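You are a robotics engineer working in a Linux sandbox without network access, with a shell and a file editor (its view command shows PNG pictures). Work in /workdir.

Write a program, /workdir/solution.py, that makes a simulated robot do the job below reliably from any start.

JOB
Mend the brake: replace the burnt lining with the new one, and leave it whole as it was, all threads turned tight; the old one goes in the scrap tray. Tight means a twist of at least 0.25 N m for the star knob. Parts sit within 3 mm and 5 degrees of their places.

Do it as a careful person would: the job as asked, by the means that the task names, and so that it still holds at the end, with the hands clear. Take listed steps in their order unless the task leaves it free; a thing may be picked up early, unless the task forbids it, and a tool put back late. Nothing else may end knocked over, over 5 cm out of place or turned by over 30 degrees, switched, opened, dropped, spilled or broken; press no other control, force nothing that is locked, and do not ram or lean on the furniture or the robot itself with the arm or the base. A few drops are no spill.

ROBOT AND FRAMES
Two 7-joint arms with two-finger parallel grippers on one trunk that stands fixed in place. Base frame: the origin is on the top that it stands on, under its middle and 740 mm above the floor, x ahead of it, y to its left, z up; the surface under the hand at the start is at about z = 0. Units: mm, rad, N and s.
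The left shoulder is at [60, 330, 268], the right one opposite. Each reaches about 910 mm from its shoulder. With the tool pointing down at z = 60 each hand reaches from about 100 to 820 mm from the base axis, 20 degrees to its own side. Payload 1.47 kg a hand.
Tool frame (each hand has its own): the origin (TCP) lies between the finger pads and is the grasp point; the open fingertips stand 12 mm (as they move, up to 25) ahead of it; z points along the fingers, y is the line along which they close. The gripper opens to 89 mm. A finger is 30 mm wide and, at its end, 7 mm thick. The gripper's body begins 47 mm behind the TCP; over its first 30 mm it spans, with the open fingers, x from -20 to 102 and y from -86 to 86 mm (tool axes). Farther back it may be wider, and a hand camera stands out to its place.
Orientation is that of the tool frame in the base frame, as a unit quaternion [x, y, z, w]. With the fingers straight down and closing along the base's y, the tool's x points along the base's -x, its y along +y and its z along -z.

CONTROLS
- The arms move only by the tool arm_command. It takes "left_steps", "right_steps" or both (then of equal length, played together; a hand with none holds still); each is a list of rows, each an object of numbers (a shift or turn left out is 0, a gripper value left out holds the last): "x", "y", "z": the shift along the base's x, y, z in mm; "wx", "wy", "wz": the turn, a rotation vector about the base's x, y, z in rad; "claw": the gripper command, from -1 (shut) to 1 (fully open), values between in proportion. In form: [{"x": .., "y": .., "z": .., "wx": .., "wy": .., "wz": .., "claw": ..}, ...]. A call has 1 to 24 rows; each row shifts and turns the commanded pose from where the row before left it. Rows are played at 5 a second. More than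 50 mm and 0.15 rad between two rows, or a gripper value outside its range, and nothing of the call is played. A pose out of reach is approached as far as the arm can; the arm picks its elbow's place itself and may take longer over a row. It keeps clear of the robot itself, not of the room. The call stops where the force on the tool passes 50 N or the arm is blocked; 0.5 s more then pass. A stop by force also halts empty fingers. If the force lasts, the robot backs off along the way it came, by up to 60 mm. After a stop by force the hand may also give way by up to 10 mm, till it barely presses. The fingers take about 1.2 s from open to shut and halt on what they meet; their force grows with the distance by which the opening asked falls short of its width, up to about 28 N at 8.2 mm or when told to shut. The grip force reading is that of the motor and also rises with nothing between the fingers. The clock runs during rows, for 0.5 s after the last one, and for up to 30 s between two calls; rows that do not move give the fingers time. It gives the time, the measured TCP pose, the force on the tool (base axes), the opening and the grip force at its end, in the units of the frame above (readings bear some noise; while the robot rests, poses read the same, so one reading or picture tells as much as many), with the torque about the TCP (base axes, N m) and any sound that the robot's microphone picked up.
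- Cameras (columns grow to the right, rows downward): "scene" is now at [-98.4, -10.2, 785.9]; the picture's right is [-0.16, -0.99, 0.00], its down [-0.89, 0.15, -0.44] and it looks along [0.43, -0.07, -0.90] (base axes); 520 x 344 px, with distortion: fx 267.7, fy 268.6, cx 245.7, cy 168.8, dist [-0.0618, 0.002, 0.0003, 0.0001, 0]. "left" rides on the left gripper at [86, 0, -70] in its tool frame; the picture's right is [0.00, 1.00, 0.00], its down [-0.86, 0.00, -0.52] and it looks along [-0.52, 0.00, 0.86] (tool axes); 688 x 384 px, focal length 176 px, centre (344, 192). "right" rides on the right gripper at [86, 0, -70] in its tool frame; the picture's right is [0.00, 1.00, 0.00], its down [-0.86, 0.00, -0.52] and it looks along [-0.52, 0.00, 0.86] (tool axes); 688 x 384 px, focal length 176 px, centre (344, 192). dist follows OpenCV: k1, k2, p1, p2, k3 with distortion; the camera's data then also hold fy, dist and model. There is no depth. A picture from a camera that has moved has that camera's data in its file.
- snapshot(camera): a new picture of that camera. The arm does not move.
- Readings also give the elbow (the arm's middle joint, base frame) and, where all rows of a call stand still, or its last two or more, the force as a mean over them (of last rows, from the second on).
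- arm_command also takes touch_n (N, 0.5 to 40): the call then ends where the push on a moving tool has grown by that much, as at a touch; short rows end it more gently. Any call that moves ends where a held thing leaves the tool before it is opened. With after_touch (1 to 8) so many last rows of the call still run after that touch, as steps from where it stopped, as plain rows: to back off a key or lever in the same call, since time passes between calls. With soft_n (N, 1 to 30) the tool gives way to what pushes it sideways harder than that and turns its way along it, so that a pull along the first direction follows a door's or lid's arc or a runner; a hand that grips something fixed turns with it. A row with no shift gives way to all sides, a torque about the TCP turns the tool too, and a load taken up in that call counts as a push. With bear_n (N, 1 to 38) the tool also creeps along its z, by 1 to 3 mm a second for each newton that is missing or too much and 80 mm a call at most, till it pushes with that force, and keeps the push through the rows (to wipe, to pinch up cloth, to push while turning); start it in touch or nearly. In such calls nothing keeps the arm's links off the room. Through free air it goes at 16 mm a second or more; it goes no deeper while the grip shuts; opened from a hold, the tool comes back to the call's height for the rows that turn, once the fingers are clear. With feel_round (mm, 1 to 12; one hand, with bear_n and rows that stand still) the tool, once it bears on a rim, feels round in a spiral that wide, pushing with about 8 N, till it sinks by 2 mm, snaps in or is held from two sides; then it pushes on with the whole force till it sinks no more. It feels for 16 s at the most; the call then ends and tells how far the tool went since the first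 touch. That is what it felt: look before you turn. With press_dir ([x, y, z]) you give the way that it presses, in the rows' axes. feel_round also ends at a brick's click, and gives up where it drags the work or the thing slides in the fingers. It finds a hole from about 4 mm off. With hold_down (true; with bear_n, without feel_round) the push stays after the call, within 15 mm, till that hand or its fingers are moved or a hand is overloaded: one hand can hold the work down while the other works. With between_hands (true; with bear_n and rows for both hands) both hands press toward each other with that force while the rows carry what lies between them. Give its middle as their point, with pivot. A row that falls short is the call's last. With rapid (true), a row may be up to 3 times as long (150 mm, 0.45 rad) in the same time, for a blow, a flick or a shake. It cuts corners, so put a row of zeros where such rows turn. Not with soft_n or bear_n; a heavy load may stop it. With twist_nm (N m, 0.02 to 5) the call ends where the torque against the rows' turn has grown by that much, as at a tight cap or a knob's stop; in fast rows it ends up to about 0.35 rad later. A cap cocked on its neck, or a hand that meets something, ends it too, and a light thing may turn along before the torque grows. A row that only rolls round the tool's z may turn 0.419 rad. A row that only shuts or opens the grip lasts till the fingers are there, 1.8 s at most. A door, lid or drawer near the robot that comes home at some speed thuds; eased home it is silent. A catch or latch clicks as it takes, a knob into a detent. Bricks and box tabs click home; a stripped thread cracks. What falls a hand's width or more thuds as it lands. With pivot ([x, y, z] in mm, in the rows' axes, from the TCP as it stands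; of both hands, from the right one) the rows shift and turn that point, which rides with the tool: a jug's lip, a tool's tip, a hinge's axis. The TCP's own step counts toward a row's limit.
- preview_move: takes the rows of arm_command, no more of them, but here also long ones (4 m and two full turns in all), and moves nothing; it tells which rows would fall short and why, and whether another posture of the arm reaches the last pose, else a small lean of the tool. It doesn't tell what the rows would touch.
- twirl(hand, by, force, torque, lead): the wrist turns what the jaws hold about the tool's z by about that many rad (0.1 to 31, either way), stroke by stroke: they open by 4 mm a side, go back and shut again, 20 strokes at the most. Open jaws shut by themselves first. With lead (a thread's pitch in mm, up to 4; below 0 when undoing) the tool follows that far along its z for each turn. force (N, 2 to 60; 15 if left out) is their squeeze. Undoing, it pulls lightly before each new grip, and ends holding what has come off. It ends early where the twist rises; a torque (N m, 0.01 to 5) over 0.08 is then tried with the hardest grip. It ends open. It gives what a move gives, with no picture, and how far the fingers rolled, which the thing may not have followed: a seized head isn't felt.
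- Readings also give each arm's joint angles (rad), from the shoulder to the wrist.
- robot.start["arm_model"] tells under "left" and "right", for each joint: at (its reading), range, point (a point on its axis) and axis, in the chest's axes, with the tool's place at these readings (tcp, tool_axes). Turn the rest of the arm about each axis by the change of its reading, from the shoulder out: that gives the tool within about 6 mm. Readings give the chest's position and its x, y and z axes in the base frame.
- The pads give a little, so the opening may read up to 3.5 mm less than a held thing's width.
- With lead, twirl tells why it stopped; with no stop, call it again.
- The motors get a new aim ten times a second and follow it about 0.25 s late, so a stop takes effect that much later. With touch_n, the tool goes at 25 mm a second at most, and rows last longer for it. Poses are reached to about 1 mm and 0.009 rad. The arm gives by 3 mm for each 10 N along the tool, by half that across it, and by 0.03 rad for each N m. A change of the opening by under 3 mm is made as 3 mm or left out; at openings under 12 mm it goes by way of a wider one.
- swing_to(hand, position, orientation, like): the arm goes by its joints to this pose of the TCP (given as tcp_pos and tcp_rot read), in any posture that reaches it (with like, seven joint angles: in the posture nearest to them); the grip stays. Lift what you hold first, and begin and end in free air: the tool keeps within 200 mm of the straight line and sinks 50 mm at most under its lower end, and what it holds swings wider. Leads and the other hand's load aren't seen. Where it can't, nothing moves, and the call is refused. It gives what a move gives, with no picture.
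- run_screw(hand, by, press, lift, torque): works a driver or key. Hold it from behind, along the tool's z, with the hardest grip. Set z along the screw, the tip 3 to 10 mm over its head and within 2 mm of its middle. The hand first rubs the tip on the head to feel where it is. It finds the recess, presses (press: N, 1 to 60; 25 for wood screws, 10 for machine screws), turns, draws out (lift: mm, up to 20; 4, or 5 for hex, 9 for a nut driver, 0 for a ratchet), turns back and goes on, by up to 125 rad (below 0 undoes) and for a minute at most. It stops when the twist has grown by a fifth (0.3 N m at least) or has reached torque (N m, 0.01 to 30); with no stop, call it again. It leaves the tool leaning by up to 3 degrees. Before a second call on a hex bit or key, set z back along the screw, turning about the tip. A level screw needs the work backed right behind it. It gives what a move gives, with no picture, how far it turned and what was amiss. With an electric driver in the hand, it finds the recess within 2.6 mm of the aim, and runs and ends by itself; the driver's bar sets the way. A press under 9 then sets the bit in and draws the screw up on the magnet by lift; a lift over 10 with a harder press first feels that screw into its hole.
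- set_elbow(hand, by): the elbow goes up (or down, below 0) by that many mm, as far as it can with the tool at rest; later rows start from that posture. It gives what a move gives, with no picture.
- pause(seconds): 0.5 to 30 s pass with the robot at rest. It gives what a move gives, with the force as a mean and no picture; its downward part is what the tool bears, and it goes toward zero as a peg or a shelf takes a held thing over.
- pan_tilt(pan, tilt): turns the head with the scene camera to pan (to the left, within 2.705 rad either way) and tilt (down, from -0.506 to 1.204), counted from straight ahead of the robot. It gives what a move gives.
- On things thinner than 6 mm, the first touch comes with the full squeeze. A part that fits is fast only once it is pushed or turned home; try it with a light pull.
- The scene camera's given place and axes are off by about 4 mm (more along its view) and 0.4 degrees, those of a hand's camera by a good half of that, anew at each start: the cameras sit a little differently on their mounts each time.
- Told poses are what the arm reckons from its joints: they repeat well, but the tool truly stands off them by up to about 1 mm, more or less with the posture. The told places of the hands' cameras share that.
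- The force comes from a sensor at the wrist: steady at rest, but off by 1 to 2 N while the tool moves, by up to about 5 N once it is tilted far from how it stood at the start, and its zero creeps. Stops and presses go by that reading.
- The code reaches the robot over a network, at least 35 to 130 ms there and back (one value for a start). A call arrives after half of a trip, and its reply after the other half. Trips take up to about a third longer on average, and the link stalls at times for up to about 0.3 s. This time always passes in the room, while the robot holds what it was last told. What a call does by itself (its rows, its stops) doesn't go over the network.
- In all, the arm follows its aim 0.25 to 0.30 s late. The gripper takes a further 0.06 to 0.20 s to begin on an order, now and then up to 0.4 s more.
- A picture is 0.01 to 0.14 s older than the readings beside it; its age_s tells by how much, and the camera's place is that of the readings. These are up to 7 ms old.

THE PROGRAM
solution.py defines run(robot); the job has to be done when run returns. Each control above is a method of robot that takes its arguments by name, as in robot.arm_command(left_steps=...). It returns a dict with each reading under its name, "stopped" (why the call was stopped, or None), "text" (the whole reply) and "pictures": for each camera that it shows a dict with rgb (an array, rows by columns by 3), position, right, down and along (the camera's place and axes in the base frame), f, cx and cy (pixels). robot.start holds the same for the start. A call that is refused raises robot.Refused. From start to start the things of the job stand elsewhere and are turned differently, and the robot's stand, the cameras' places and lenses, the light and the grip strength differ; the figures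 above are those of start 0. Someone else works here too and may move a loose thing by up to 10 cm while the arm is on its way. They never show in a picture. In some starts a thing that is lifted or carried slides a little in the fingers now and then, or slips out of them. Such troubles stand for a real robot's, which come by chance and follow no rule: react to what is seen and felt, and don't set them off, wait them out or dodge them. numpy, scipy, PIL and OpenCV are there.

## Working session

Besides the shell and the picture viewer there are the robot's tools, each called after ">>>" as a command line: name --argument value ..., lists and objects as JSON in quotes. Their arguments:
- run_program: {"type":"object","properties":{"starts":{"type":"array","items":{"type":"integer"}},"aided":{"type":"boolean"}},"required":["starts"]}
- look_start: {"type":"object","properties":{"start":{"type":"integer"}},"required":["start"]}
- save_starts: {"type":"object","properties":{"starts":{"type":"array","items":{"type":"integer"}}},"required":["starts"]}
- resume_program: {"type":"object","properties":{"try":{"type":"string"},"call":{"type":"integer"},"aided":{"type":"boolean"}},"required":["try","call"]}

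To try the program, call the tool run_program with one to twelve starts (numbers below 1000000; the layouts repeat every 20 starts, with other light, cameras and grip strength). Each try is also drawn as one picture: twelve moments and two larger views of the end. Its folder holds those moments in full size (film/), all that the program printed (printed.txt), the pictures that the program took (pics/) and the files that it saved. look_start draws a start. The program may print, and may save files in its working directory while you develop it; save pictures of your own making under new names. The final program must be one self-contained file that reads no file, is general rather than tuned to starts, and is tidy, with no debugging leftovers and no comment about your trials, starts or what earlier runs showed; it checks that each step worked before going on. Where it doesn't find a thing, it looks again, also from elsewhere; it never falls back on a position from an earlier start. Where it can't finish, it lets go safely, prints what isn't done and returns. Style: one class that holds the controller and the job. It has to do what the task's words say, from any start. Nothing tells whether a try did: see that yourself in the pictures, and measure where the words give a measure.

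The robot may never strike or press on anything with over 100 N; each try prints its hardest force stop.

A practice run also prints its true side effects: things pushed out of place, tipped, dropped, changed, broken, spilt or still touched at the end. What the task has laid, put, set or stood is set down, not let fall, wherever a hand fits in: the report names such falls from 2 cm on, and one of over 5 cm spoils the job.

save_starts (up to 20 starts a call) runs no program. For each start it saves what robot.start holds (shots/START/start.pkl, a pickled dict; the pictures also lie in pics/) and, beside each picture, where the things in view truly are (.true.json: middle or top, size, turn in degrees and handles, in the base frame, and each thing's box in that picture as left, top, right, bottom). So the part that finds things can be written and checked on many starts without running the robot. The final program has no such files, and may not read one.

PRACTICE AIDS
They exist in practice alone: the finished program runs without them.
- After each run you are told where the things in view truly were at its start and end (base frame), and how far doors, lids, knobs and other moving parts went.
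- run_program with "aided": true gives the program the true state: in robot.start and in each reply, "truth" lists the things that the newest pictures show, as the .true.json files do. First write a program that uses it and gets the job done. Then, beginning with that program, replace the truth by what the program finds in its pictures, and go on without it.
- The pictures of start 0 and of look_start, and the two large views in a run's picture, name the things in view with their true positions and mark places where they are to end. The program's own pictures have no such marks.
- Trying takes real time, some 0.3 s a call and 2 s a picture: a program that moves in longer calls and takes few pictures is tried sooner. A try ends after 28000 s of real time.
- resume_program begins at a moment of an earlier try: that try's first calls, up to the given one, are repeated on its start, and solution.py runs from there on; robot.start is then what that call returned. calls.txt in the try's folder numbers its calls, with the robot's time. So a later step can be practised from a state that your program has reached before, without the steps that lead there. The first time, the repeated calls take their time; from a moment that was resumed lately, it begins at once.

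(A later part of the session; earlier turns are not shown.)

```bash
cd /workdir; ls; wc -l src/*.py dev.py dev2.py; cat src/a_geom.py src/b_picture.py
```

```text
G.json
Ga.json
Gb.json
Gc.json
Gd.json
ba0.py
build.sh
dev.py
dev2.py
ed.py
geo1.py
geo2.py
geo3.py
lib_explore.py
mont.py
pics
resume.py
runs
shots
show.sh
solution.py
src
src_v1
src_v2
start0
tmp
v.npy
va.npy
vb.npy
vc.npy
vd.npy
vislib.py
  229 src/a_geom.py
  157 src/b_picture.py
  127 src/c_things.py
  166 src/d_find.py
  773 src/f_job.py
   74 dev.py
   48 dev2.py
 1574 total
from functools import cached_property

import cv2
import numpy as np
from scipy import ndimage
from scipy.spatial import cKDTree
from scipy.spatial.transform import Rotation

UP = np.array([0.0, 0.0, 1.0])


# ---------------------------------------------------------------- poses (4 x 4, mm and rad)

def rigid(shift=(0, 0, 0), turn=(0, 0, 0)):
    pose = np.eye(4)
    pose[:3, :3] = cv2.Rodrigues(np.array(turn, float))[0]
    pose[:3, 3] = shift
    return pose


def upright(x, y, z=0.0, yaw=0.0):
    return rigid((x, y, z), (0, 0, yaw))


def pointing_down(x, y, z, yaw=0.0, pitch=0.0):
    """Tool pose with the fingers down. At yaw 0 the hand camera is on the robot's side; pitch raises it."""
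    return upright(x, y, z, yaw) @ rigid(turn=(0, np.pi + pitch, 0))


def moved(pose, shift=(0, 0, 0), turn=(0, 0, 0)):
    """The pose shifted, and turned about its own origin, in base axes."""
    result = rigid(turn=turn) @ pose
    result[:3, 3] = pose[:3, 3] + shift
    return result


def raised(pose, by):
    return moved(pose, by * UP)


def inverse(pose):
    return np.linalg.inv(pose)


def apply(pose, points):
    return np.asarray(points, float) @ pose[:3, :3].T + pose[:3, 3]


def turn_of(pose):
    return Rotation.from_matrix(pose[:3, :3]).as_rotvec()


def difference(target, pose):
    """Shift and turn, in base axes, that take pose to target."""
    return target[:3, 3] - pose[:3, 3], turn_of(target @ inverse(pose))


def wrap(angle, period=2 * np.pi):
    return (angle + period / 2) % period - period / 2


def yaw_of(pose):
    """Heading of a part's x axis."""
    return np.arctan2(pose[1, 0], pose[0, 0])


def yaw_and_lean(tool):
    """A tool's orientation as a yaw from pointing down, followed by a lean about a level axis."""
    lean = unit(np.cross(-UP, tool[:3, 2])) * np.arccos(np.clip(-tool[2, 2], -1, 1))
    level = rigid(turn=-lean) @ tool
    return np.arctan2(-level[0, 1], level[1, 1]), lean


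def tilt_of(pose):
    return np.arccos(np.clip(pose[2, 2], -1, 1))


def unit(vectors):
    return vectors / np.maximum(np.linalg.norm(vectors, axis=-1, keepdims=True), 1e-9)


def norm(vector):
    return float(np.linalg.norm(vector))


def grid(*axes):
    """All combinations of the values given for each coordinate, one to a row."""
    return np.stack(np.meshgrid(*axes, indexing="ij"), -1).reshape(-1, len(axes)).astype(float)


def span(reach, step):
    count = int(round(reach / step))
    return step * np.arange(-count, count + 1)


def thinned(arrays, count):
    pick = np.linspace(0, len(arrays[0]) - 1, min(count, len(arrays[0]))).astype(int)
    return [array[pick] for array in arrays]


# ---------------------------------------------------------------- shapes

def circle(radius, x=0.0, y=0.0, lobes=0, depth=0.0, count=None):
    angle = np.linspace(0, 2 * np.pi, count or int(np.clip(4 * radius, 24, 100)), endpoint=False)
    reach = radius - depth * (1 - np.cos(lobes * angle)) / 2
    return np.c_[x + reach * np.cos(angle), y + reach * np.sin(angle)]


def box(x0, x1, y0, y1):
    return np.array([[x0, y0], [x1, y0], [x1, y1], [x0, y1]], float)


class Solid:
    """A prism along z with rounded edges; outline and hole are star-shaped polygons.

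    weight: how much its edges count in a picture. dark: they hardly show against its own body.
    """

    def __init__(self, outline, z0, z1, hole=None, bevel=0.4, hole_bevel=0.05, weight=1.0, dark=False):
        self.z0, self.z1, self.weight, self.dark = z0, z1, weight, dark
        self.outline, self.hole = outline, hole
        self.middle = outline.mean(0)
        self.radius = np.linalg.norm(outline - self.middle, axis=1).max()
        self.outer = self._polar(outline)
        self.inner = None if hole is None else self._polar(hole)
        rims = self._rims(outline, bevel)
        if hole is not None:
            rims += self._rims(hole[::-1], hole_bevel)[:2]
        self.edges = np.concatenate(rims)

    def _polar(self, polygon):
        share = np.linspace(0, 1, 1 + 160 // len(polygon), endpoint=False)[None, :, None]
        points = polygon[:, None] * (1 - share) + np.roll(polygon, -1, 0)[:, None] * share
        points = points.reshape(-1, 2) - self.middle
        return np.interp(np.linspace(-np.pi, np.pi, 361), np.arctan2(points[:, 1], points[:, 0]),
                         np.linalg.norm(points, axis=1), period=2 * np.pi)

    def _rims(self, polygon, bevel):
        """Edge samples as rows: centre of the rounding, the two faces' normals, bevel, weight."""
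        sides = np.roll(polygon, -1, 0) - polygon
        lengths = np.linalg.norm(sides, axis=1)
        normals = np.c_[sides[:, 1], -sides[:, 0], np.zeros(len(sides))] / lengths[:, None]
        counts = np.maximum(1, (lengths / 1.9).astype(int))
        side = np.repeat(np.arange(len(sides)), counts)
        share = np.concatenate([(np.arange(n) + 0.5) / n for n in counts])
        points = polygon[side] + sides[side] * share[:, None]

        def rows(places, first, second):
            first, second = np.broadcast_arrays(first, second, places)[:2]
            return np.c_[places - bevel * (first + second), first, second,
                         np.tile([bevel, self.weight], (len(places), 1))]

        rims = [rows(np.c_[points, np.full(len(points), z)], normals[side], face)
                for z, face in ((self.z1, UP), (self.z0, -UP))]
        if len(polygon) == 4:
            heights = np.arange(self.z0 + 1, self.z1 - 0.9, 2.0)
            rims += [rows(np.c_[np.tile(corner, (len(heights), 1)), heights], normals[i - 1], normals[i])
                     for i, corner in enumerate(polygon)]
        return rims

    def flanks(self, eye):
        """Edge samples along the two outlines of a roundish solid, as seen from eye."""
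        heights = np.arange(self.z0 + 1.5, self.z1 - 1.4, 2.0)
        sight = eye[:2] - self.middle
        if len(self.outline) == 4 or not len(heights) or norm(sight) < 1.2 * self.radius:
            return np.zeros((0, 11))
        front, rows = np.r_[unit(sight), 0], []
        for across in np.cross(UP, front), np.cross(front, UP):
            corner = self.outline[(unit(self.outline - eye[:2]) @ across[:2]).argmax()]
            rows += [np.r_[corner, z, unit(across + 3 * front), unit(across - 3 * front), 0, self.weight] for z in heights]
        return np.array(rows)

    def holds(self, points, skin=0.0):
        """Whether points lie within the outline, and not in the hole, by more than skin."""
        flat = points[..., :2] - self.middle
        sector = np.rint(np.degrees(np.arctan2(flat[..., 1], flat[..., 0])) + 180).astype(int)
        reach = np.hypot(flat[..., 0], flat[..., 1])
        inside = reach < self.outer[sector] - skin
        return inside if self.inner is None else inside & (reach > self.inner[sector] + skin)

    def hides(self, points, eye, skin=0.5):
        """Whether the solid lies between each point and the eye."""
        rays = eye - points
        rise = np.where(np.abs(rays[:, 2]) < 1e-6, 1e-6, rays[:, 2])
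        slab = np.sort([(self.z0 + skin - points[:, 2]) / rise, (self.z1 - skin - points[:, 2]) / rise], axis=0)
        flat, run = points[:, :2] - self.middle, np.maximum((rays[:, :2] ** 2).sum(1), 1e-9)
        nearest = -(flat * rays[:, :2]).sum(1) / run
        half = np.sqrt(np.maximum(nearest ** 2 - ((flat ** 2).sum(1) - self.radius ** 2) / run, 0))
        first = np.maximum(np.maximum(slab[0], nearest - half), 0)
        last = np.minimum(np.minimum(slab[1], nearest + half), 1)
        hidden = last > first
        if hidden.any():
            along = np.linspace(first[hidden], last[hidden], 14)[..., None]
            hidden[hidden] = self.holds(points[hidden] + along * rays[hidden], skin).any(0)
        return hidden


def hidden_by(bodies, points, eye):
    """Which points are hidden from eye by bodies, given as (solids, pose)."""
    hidden = np.zeros(len(points), bool)
    for solids, pose in bodies:
        back = inverse(pose)
        own_points, own_eye = apply(back, points), apply(back, eye)
        for solid in solids:
            hidden |= solid.hides(own_points, own_eye)
    return hidden


def visible_edges(solids, pose, eye, others=()):
    """Points, tangents and weights of the edges that eye sees, in the body's own frame."""
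    own_eye = apply(inverse(pose), eye)
    shown = [solid for solid in solids if solid.weight]
    rows = np.concatenate([solid.edges for solid in shown] + [solid.flanks(own_eye) for solid in shown])
    centre, first, second, bevel, weight = rows[:, :3], rows[:, 3:6], rows[:, 6:9], rows[:, 9:10], rows[:, 10]
    sight = unit(own_eye - centre)
    facing = np.stack([(first * sight).sum(1), (second * sight).sum(1)])
    outline = facing.min(0) < 0.15
    tangent, between = unit(np.cross(first, second)), unit(first + second)
    grazing = unit(np.cross(tangent, sight))
    grazing *= np.sign((grazing * between).sum(1))[:, None]
    points = centre + bevel * np.where(outline[:, None], grazing, between)
    keep = facing.max(0) > 0.05
    dark = all(solid.dark for solid in solids)
    if dark:
        outline &= ~hidden_by([(solids, np.eye(4))], points + 0.5 * grazing - 60 * sight, own_eye)
    weight = np.where(outline | (bevel[:, 0] < 0.1), weight, (0.15 if dark else 0.3) * weight)
    points, tangent, weight = points[keep], tangent[keep], weight[keep]
    seen = ~hidden_by([(solids, pose), *others], apply(pose, points), eye)
    return points[seen], tangent[seen], weight[seen]


# ---------------------------------------------------------------- pictures

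class Picture:
    """One camera picture, with the camera's pose and whatever of the robot blocks its view."""

    def __init__(self, data, mount=np.eye(4), blockers=()):
        self.rgb = np.asarray(data["rgb"], np.float32)
        self.told = np.eye(4)
        axes = np.c_[data["right"], data["down"], data["along"]]
        self.told[:3, :3], self.told[:3, 3] = Rotation.from_matrix(axes).as_matrix(), data["position"]
        self.pose = self.told @ mount
        self.focal = np.array([data["f"], data.get("fy", data["f"])])
        self.centre = np.array([data["cx"], data["cy"]]) - 0.5
        self.dist = np.array(data.get("dist", np.zeros(5)), float)
        self.blockers = list(blockers)
        self.smooth = cv2.GaussianBlur(self.rgb, (0, 0), 0.6)
        self.contrast = np.median(self.rgb) / 14

    @property
    def eye(self):
        return self.pose[:3, 3]

    def project(self, points, pose=None):
        pose = self.pose if pose is None else pose
        own = (np.asarray(points, float) - pose[:3, 3]) @ pose[:3, :3]
        flat = own[..., :2] / np.maximum(own[..., 2:], 1e-3)
        if self.dist.any():
            k1, k2, p1, p2, k3 = self.dist
            x, y = flat[..., 0], flat[..., 1]
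            square = np.minimum(x * x + y * y, 3.0)
            radial = 1 + square * (k1 + square * (k2 + square * k3))
            flat = np.stack([x * radial + 2 * p1 * x * y + p2 * (square + 2 * x * x),
                             y * radial + p1 * (square + 2 * y * y) + 2 * p2 * x * y], -1)
        return flat * self.focal + self.centre

    def within(self, pixels, margin=2):
        return ((pixels > margin) & (pixels < np.array(self.rgb.shape[1::-1]) - 1 - margin)).all(-1)

    def colours(self, pixels):
        pixels = np.clip(pixels, -10, 2000).astype(np.float32)
        return cv2.remap(self.smooth, pixels[..., 0], pixels[..., 1], cv2.INTER_LINEAR,
                         borderMode=cv2.BORDER_REPLICATE)

    def sees(self, points, others=()):
        ahead = (points - self.eye) @ self.pose[:3, 2] > 10
        return ahead & self.within(self.project(points)) & ~hidden_by([*self.blockers, *others], points, self.eye)

    @cached_property
    def tints(self):
        """Each pixel's red, blue (both against green) and brightness, as logarithms against the table's."""
        table = grid(np.arange(140, 460, 12), np.arange(-300, 330, 12), [0])
        logs = np.log(self.smooth + 4)
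        logs = logs - np.median(self.sample(logs, self.project(table[self.sees(table)])), axis=0)
        return np.dstack([logs[..., 0] - logs[..., 1], logs[..., 2] - logs[..., 1], logs.mean(2)])

    @staticmethod
    def sample(image, pixels):
        place = np.rint(np.clip(pixels, 0, np.array(image.shape[1::-1]) - 1)).astype(int)
        return image[place[..., 1], place[..., 0]]

    def coloured(self, colour, points):
        pixels = self.project(points)
        tints = self.sample(self.tints, pixels)
        return np.any([((tints > low) & (tints < high)).all(-1) for low, high in colour], axis=0) & self.within(pixels)

    @cached_property
    def edge_maps(self):
        """How clearly (0 to 1) an edge passes near each pixel, for eight directions of its normal."""
        across, down = (cv2.Sobel(self.smooth, cv2.CV_32F, *order) / (8 * self.contrast) for order in ((1, 0), (0, 1)))
        slopes = [np.linalg.norm(across * np.cos(angle) + down * np.sin(angle), axis=2)
                  for angle in np.arange(8, dtype=np.float32) * np.float32(np.pi / 8)]
        clear = [np.maximum(slopes[i] - 1.3 * slopes[(i + 4) % 8], 0) for i in range(8)]
        return np.dstack([cv2.GaussianBlur(each / (each + 1.0), (0, 0), 0.7) for each in clear])

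    def edge_scores(self, points, tangents, shifts):
        """How clearly each edge point shows, with all of them moved by each of the shifts."""
        places = points + shifts[:, None]
        pixels = self.project(places)
        run = self.project(places + tangents) - pixels
        direction = np.rint(np.arctan2(run[..., 0], -run[..., 1]) * 8 / np.pi).astype(int) % 8
        place = np.rint(np.clip(pixels, 0, np.array(self.rgb.shape[1::-1]) - 1)).astype(int)
        return self.edge_maps[place[..., 1], place[..., 0], direction]

    def outline(self, solids, pose, others=()):
        """Visible edge points of a body with their pixels, their normals in the picture and their weights."""
        points, tangents, weights = visible_edges(solids, pose, self.eye, [*self.blockers, *others])
        pixels = self.project(apply(pose, points))
        run = self.project(apply(pose, points + tangents)) - pixels
        normals = unit(run[:, ::-1] * [1, -1])
        weights = weights * np.minimum(1, 1.5 * np.linalg.norm(run, axis=1))
        depths = np.linalg.norm(apply(pose, points) - self.eye, axis=1)
        first, second = cKDTree(pixels).query_pairs(2.5, output_type="ndarray").T
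        crowded = ((np.abs((normals[first] * normals[second]).sum(1)) > 0.85)
                   & (np.abs(depths[first] - depths[second]) > 3))
        weights[np.where(depths[first] > depths[second], first, second)[crowded]] *= 0.1
        keep = self.within(pixels, 4)
        return points[keep], pixels[keep], normals[keep], weights[keep]

    def edge_profiles(self, pixels, normals, reach):
        """Edge strength along each normal, in quarter pixels from -reach to reach."""
        offsets = np.arange(-reach - 0.5, reach + 0.51, 0.25)
        line = pixels[:, None] + offsets[None, :, None] * normals[:, None]
        side = (normals[:, ::-1] * [1, -1])[:, None]
        colours = sum(self.colours(line + k * side) for k in (-0.8, 0, 0.8)) / 3
        return offsets[2:-2], np.linalg.norm(colours[:, 4:] - colours[:, :-4], axis=2) / self.contrast

    def find_edges(self, pixels, normals, spread):
        """Offset along each normal to the likeliest edge, and how clear that edge is (0 to 1)."""
        offsets, strength = self.edge_profiles(pixels, normals, np.ceil(2 * spread + 0.5))
        strength = ndimage.gaussian_filter1d(strength, 1.0, axis=1)
        before, middle, after = strength[:, :-2], strength[:, 1:-1], strength[:, 2:]
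        merit = np.sqrt(middle) * np.exp(-0.5 * (offsets[1:-1] / spread) ** 2) * ((middle >= before) & (middle > after))
        pick = np.arange(len(pixels)), merit.argmax(1)
        bend = np.minimum(before[pick] - 2 * middle[pick] + after[pick], -1e-6)
        fine = np.clip(0.5 * (before[pick] - after[pick]) / bend, -0.5, 0.5)
        clear = np.where(merit[pick] > 0, middle[pick] ** 2 / (middle[pick] ** 2 + 2.5 ** 2), 0)
        return offsets[1:-1][pick[1]] + 0.25 * fine, clear


def fit_edges(sights, layout, slack, spreads=(3, 2, 1.5, 1, 0.8, 0.8)):
    """Least-squares fit of edge models to pictures.

    sights: (picture, solids, others) for each body in each picture. layout(values) gives each
    sight's camera pose and body pose; slack is how far each value is expected to lie from zero.
    Returns the values and the share of the edges that were found in their place.
    """
    slack = np.asarray(slack, float)
    values, share = np.zeros(len(slack)), 0.0
    for spread in spreads:
        matches = []
        for (picture, solids, others), (camera, pose) in zip(sights, layout(values)):
            picture.pose = camera
            points, pixels, normals, weights = picture.outline(solids, pose, others)
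            offsets, clear = picture.find_edges(pixels, normals, spread) if len(points) else (weights, weights)
            matches.append((picture, points, pixels + offsets[:, None] * normals, normals, weights, clear))
        weights, clear = (np.concatenate([match[i] for match in matches]) for i in (4, 5))
        if len(weights) < 20:
            return values, 0.0

        def misses(trial):
            return np.concatenate([((picture.project(apply(pose, points), camera) - found) * normals).sum(1)
                                   for (picture, points, found, normals, _, _), (camera, pose)
                                   in zip(matches, layout(trial))])

        miss = misses(values)
        slopes = np.stack([(misses(values + 1e-3 * step) - miss) / 1e-3 for step in np.diag(slack)], 1)
        change = np.zeros(len(slack))
        for _ in range(6):
            rest = miss + slopes @ change
            trust = weights * clear / (1 + (rest / (0.45 * spread)) ** 2) ** 2
            change = -np.linalg.solve(slopes.T @ (trust[:, None] * slopes) + np.eye(len(slack)),
                                      slopes.T @ (trust * miss) + values / slack)
        values = values + change * slack
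        share = (weights * (clear > 0.2) * (np.abs(miss + slopes @ change) < 0.7)).sum() / weights.sum()
    return values, share
```

```bash
cd /workdir; cat src/c_things.py src/d_find.py
```

```text
# ---------------------------------------------------------------- the things of the job

STUD_TOP = 117.0
SHAFT_TOP = 70.8
PLATE_MIDDLE = 8.1
PITCH = 1.5
FORK_WIDTH, FORK_MIDDLE = 20.0, 41.0

TUMBLES = (12, 25, 38, 52), (70, 90), (109, 130), (150, 166, 180)

# Colours as ranges of Picture.tints, each with its lower and upper bounds.
ORANGE = [((0.02, -1.6, -2.2), (0.8, 0.1, 0.8))]
YELLOW = [((-0.3, -4.0, -2.0), (0.25, -0.08, 0.9))]
STEEL = [((-0.6, 0.05, -1.2), (0.12, 0.8, 1.3))]
BLACK = [((-0.6, 0.06, -3.5), (0.13, 0.8, 0.9)), ((-0.6, -0.5, -3.5), (0.4, 0.8, -0.9))]
BLUE = [((-1.5, 0.2, -1.5), (-0.1, 2.0, 0.9))]
RED = [((0.14, -2.0, -2.5), (3.0, 0.6, 0.8))]
WOOD = [((-0.13, -0.4, -1.0), (0.2, 0.22, 0.7))]


class Thing:
    """A thing's shape and colour, and its pose once it has been seen.

    face: points on its top that show its colour. period: the turn about z after which it looks
    the same. band: the heights between which the fingers take it. seat: its height on the brake.
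    """

    def __init__(self, name, solids, face, colour, period, band=None, seat=None):
        self.name, self.solids, self.face, self.colour = name, solids, face, colour
        self.period, self.band, self.seat = period, band, seat
        self.width = 2 * max(solid.radius for solid in solids)
        self.height = max(solid.z1 for solid in solids)
        self.is_part, self.forked = band is not None, period > np.pi
        self.rim = np.concatenate([np.c_[thinned([solid.outline], 13)[0], np.full(13, z)] for solid in solids
                                   for z in (solid.z0, solid.z1) if solid.hole is not None] or [np.zeros((1, 3))])
        self.stances = [upright(0, 0, 0, yaw) for yaw in ([0] if self.is_part else np.arange(0, period, 0.13))]
        self.tumbles = [tilted(degrees) for degrees in TUMBLES[:2 if period > 1 else None] if self.is_part]
        self.pose = None


def tilted(degrees):
    """Attitudes that lean by each of these angles, toward all sides."""
    return [rigid(turn=tilt * np.array([np.cos(way), np.sin(way), 0])) for tilt in np.radians(degrees)
            for way in np.arange(0, 2 * np.pi, 0.25 / max(np.sin(tilt), 0.01))]


def ring(radius, z):
    return np.c_[circle(radius, count=20), np.full(20, z)]


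def brake_base():
    bolts = [Solid(circle(5.55, x, y, count=6), 12.7, 15.3, bevel=0.3) for x in (-33, 48.4) for y in (-48.35, 48.35)]
    solids = [Solid(box(-42.3, 58.5, -58.55, 58.55), 0, 12.7, bevel=1.5), *bolts,
              Solid(circle(28), 12.7, 36, weight=0), Solid(circle(24.9), 36, 40, bevel=0.8),
              Solid(box(-7.67, 7.67, -7.67, 7.67), 40, SHAFT_TOP), Solid(circle(4.8), SHAFT_TOP, STUD_TOP - 0.7, bevel=1.2),
              Solid(circle(4.1, 41.6), 12.7, 74, bevel=1.2)]
    face = grid((-25, -5, 15, 35), (-52, -40, 40, 52), [12.7])
    return Thing("brake", solids, face, BLUE, 2 * np.pi)


def lining(name, seat):
    fork = [box(24, 36.95, -10, 10), box(36.95, 49.2, 4.67, 10), box(36.95, 49.2, -10, -4.67)]
    solids = [Solid(circle(26), 0, 11, circle(12.5), 1.35, 0.8), *(Solid(piece, 4.1, 6.9, bevel=0.3) for piece in fork)]
    return Thing(name, solids, ring(19, 11), ORANGE, 2 * np.pi, (0, 11), seat)


def brake_disc():
    solids = [Solid(circle(25), 0, 13, box(-8.2, 8.2, -8.2, 8.2), 0.95)]
    return Thing("brake disc", solids, ring(18, 13), STEEL, np.pi / 2, (0, 13), 51)


def spring_plate():
    solids = [Solid(circle(24), 0, 8, circle(6.35), 0.55), Solid(circle(13), 8, 28.6, circle(6.35), weight=0),
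              Solid(circle(15.3), 28.6, 32, circle(6.35))]
    return Thing("spring plate", solids, ring(20, 8), YELLOW, 0, (0, 8), 75)


def star_knob():
    solids = [Solid(circle(22.75, lobes=7, depth=1.87, count=84), 10, 24, circle(5.6), 0.3, 0.2, dark=True),
              Solid(circle(11), 0, 10, circle(5.6), 0.8, 0.2, dark=True)]
    return Thing("star knob", solids, ring(14, 24), BLACK, 2 * np.pi / 7, (9, 24), 107)


def scrap_tray():
    def rounded(radius):
        corners = circle(radius, count=24)
        return corners + 54 * np.sign(corners + 1e-6 * corners[:, ::-1] * [-1, 1])

    solids = [Solid(rounded(11), 0, 25, rounded(8), 1.0), Solid(rounded(8), 0, 4, weight=0)]
    return Thing("scrap tray", solids, grid(span(52, 26), span(52, 26), [12]), RED, np.pi / 2)


# ---------------------------------------------------------------- the hand

FULL_GAP = 89.0


def fingertip(gap):
    """How far the fingertips stand ahead of the TCP."""
    return np.interp(gap, [0, 16, 28, 38, 46, 52, 56, 64, 75, 89], [24.4, 25.5, 25.3, 24.6, 23.8, 22.7, 22, 20.3, 17.5, 12.4])


def hand_in_view(gap):
    """What of the hand may block its own camera's view."""
    solids = [Solid(box(-20, 35, -50, 50), -110, -46)]
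    for side in (-1, 1):
        solids += [Solid(box(-17, 17, *sorted([side * (gap / 2 + 0.3), side * (gap / 2 + 15)])), -47, fingertip(gap) + 2),
                   Solid(box(-19, 19, *sorted([side * (gap / 2 + 10), side * 90])), -60, fingertip(gap) - 30)]
    return solids


def hand_points(width, gap):
    """Points on the hand as it shuts from gap on a thing of that width."""
    def block(*ranges):
        return grid(*(np.linspace(low, high, 1 + int(np.ceil((high - low) / 10))) for low, high in ranges))

    tip, side = fingertip(width), gap / 2
    half = np.concatenate([block((-15, 15), (width / 2 + 1, side + 8), (tip, tip)),
                           block((-15, 15), (side, side + 13), (-20, tip - 10)),
                           *(block((-9, 9), (side + 15 + out, side + 15 + out), (-14 - 1.2 * out, -14 - 1.2 * out))
                             for out in range(0, 33, 8)),
                           block((-21, 21), (0, 54), (-44, -44)), block((68, 103), (0, 16), (-50, -50)),
                           block((105, 105), (0, 16), (-100, -60)), block((-60, -60), (0, 22), (-130, -75)),
                           block((-50, -50), (0, 40), (-260, -140)), block((50, 50), (0, 40), (-260, -140))])
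    return np.concatenate([half, half * [1, -1, 1]])


# ---------------------------------------------------------------- finding things

CHANCE_EDGE = 0.2


def likely_poses(thing, pictures, attitudes, places, relief, count=4):
    """Where the pictures may show the thing, at rest in one of the attitudes, the likeliest first."""
    shares = np.array([picture.sees(places + 10 * UP) / np.linalg.norm(places - picture.eye, axis=1) ** 2
                       for picture in pictures])
    shares /= shares.sum(0) + 1 / 700 ** 2
    best, poses = np.zeros(len(places)), np.zeros((len(places), 4, 4))
    for attitude in attitudes:
        rests = places + relief.rest(places, apply(attitude, thing.rim))[:, None] * UP
        merit = sum(share * np.mean([picture.coloured(thing.colour, rests + point)
                                     for point in apply(attitude, thing.face[::2])], axis=0)
                    for picture, share in zip(pictures, shares))
        tried = np.flatnonzero(merit > 0.35)
        outline = [apply(attitude, each) for each in thinned(visible_edges(thing.solids, attitude, 1e5 * UP)[:2], 70)]
        edges = sum(share[tried] * picture.edge_scores(*outline, rests[tried]).mean(1)
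                    for picture, share in zip(pictures, shares))
        scores = np.minimum(merit[tried], 0.7) * edges
        better = tried[scores > best[tried]]
        best[tried] = np.maximum(best[tried], scores)
        poses[better] = attitude
        poses[better, :3, 3] = rests[better]
    found = []
    while len(found) < count and best.max() > 0.06:
        found.append(poses[best.argmax()])
        best[np.linalg.norm(places - places[best.argmax()], axis=1) < 0.6 * thing.width] = 0
    return found


def best_match(thing, pictures, guesses, shifts, others, doubts=0.0):
    """Of the guessed poses, each moved by each of the shifts, the one whose edges show best.

    An edge that shows counts for a pose, one that is missing against it, and a hidden one not at all.
    doubts: how much counts against each guess from the outset.
    """
    scores = np.zeros((len(guesses), len(shifts))) - np.reshape(doubts, (-1, 1))
    for row, guess in zip(scores, guesses):
        for picture in pictures:
            edges = visible_edges(thing.solids, guess, picture.eye, [*picture.blockers, *others])
            points, tangents, weights = thinned(edges, 150)
            shown = picture.edge_scores(apply(guess, points), tangents @ guess[:3, :3].T, shifts) - CHANCE_EDGE
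            row += shown @ weights * len(edges[0]) / max(len(points), 1)
    guess, shift = np.unravel_index(scores.argmax(), scores.shape)
    return moved(guesses[guess], shifts[shift])


def headings(thing, pose, reach=np.pi, step=0.1):
    """The pose turned about its own z, by up to reach either way."""
    return [pose @ upright(0, 0, 0, turn) for turn in span(min(reach, thing.period / 2), step)]


def farther(pose, eye, share):
    """The pose moved away from the eye, so that a body there looks smaller by that share."""
    return moved(pose, share * (apply(pose, 8 * UP) - eye))


def fitted(thing, pictures, guess, slack, others, axes=np.eye(3)):
    """The pose near guess that fits the pictures, and how well (0 to 1) edges and colour agree with it.

    slack: how far it is expected to lie from guess, along and about the given axes. Light and blur
    change how large a thing looks, so its size is left a little free.
    """
    def pose_at(values):
        return moved(guess, axes @ values[:3], axes @ values[3:6])

    def layout(values):
        return [(picture.pose, farther(pose_at(values), picture.eye, values[6])) for picture in pictures]

    values, share = fit_edges([(picture, thing.solids, others) for picture in pictures], layout,
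                              (*slack, 0.006 * thing.is_part + 1e-5), (2, 1.5, 1, 0.8, 0.8))
    pose = pose_at(values)
    fitted.size = values[6]
    face = apply(pose, thing.face)
    coloured = np.concatenate([picture.coloured(thing.colour, face[picture.sees(face, [(thing.solids, pose), *others])])
                               for picture in pictures])
    return pose, share * min(1.0, (coloured.sum() + 1) / (0.5 * len(coloured) + 1))


def resting_pose(thing, pictures, guess, shifts, turn, others):
    """The pose that fits the pictures, from guess moved by one of the shifts and likely turned by less than turn."""
    guesses = headings(thing, guess)
    doubts = [6.0 * (norm(difference(pose, guess)[1]) > turn + 0.01) for pose in guesses]
    guess = best_match(thing, pictures, guesses, shifts, others, doubts)
    guess = best_match(thing, pictures, headings(thing, guess, 0.12, 0.03), level_shifts(1, 0.5), others)
    leaning = np.sin(tilt_of(guess)) > 0.05
    return fitted(thing, pictures, guess, (3, 3, 3, 0.2, 0.2, 0.5) if leaning else (3, 3, 0.1, 0.003, 0.003, 0.5), others)


def in_plain_view(thing, pictures, pose, others):
    """How much of a thing at that pose (0 to 1) the best of the pictures shows in the thing's own colour."""
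    core = apply(pose, thing.rim * [0.8, 0.8, 1])
    return max((picture.sees(core, others) & picture.coloured(thing.colour, core)).mean() for picture in pictures)


def near_colour(thing, pictures, places):
    """Those of the places that lie near a patch which has the thing's colour and not the table's."""
    patch = level_shifts(3, 3) + 12 * UP
    marked = np.any([np.all([picture.coloured(thing.colour, places + spot) & ~picture.coloured(WOOD, places + spot)
                             for spot in patch[::2]], axis=0) & picture.sees(places + 12 * UP)
                     for picture in pictures], axis=0)
    return places[cKDTree(places[marked]).query(places, distance_upper_bound=28)[0] < 28]


def sightings(thing, pictures, places, relief, others, count):
    """Poses at which the pictures seem to show the thing, each with how well, the clearest first.

    Only where it is not clearly seen standing is it looked for in other attitudes.
    """
    def rated(attitudes, spots):
        for guess in likely_poses(thing, pictures, attitudes, spots, relief, count):
            pose, quality = resting_pose(thing, pictures, guess, level_shifts(3), np.pi, others)
            perched = apply(pose, thing.rim)[:, 2].min() > 20
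            yield pose, quality * min(1, in_plain_view(thing, pictures, pose, others) / 0.7) * (0.8 if perched else 1)

    found = list(rated(thing.stances, places))
    if not any(quality > 0.72 for _, quality in found):
        places = near_colour(thing, pictures, places)
        found += [sighting for attitudes in thing.tumbles if len(places) for sighting in rated(attitudes, places)]
    return sorted(found, key=lambda sighting: -sighting[1])


def level_shifts(reach, step=1.5):
    return grid(span(reach, step), span(reach, step), [0])


class Relief:
    """A map of how high things stand over the table."""

    CELL, CORNER, SHAPE = 2.0, np.array([-100.0, -600.0]), (450, 650)
    MARGINS = 2, 4, 6, 10, 14, 20

    def __init__(self, clutter, bodies):
        heights = clutter.copy()
        for solids, pose in bodies:
            for solid in solids:
                rims = [apply(pose, np.c_[np.tile(rim, (2, 1)), np.repeat([solid.z0, solid.z1], len(rim))])
                        for rim in (solid.outline, solid.hole) if rim is not None]
                hulls = [cv2.convexHull(self.cells(rim)[:, ::-1].astype(np.int32)) for rim in rims]
                layer = cv2.fillPoly(np.zeros_like(heights), hulls, float(rims[0][:, 2].max()))
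                heights = np.maximum(heights, layer)
        self.heights = heights
        self.widened = [cv2.dilate(heights, cv2.getStructuringElement(cv2.MORPH_ELLIPSE, (margin + 1, margin + 1)))
                        for margin in self.MARGINS]

    @classmethod
    def cells(cls, points):
        return np.clip(np.rint((points[..., :2] - cls.CORNER) / cls.CELL), 0, np.array(cls.SHAPE) - 1).astype(int)

    @classmethod
    def places(cls):
        return grid(*(low + cls.CELL * np.arange(count) for low, count in zip(cls.CORNER, cls.SHAPE)), [0])

    def rest(self, places, points):
        """How high the origin of a body with these points comes to lie when it is lowered at each place."""
        return np.max([self.heights[tuple(self.cells(places + point).T)] - point[2] for point in points], axis=0)

    def room(self, points):
        """By how many mm points that come down from above pass all things; 0 where they meet one."""
        cells = tuple(self.cells(points).T)
        clear = [margin for margin, heights in zip(self.MARGINS, self.widened) if (points[:, 2] > heights[cells] + 1).all()]
        return max(clear, default=0)
```

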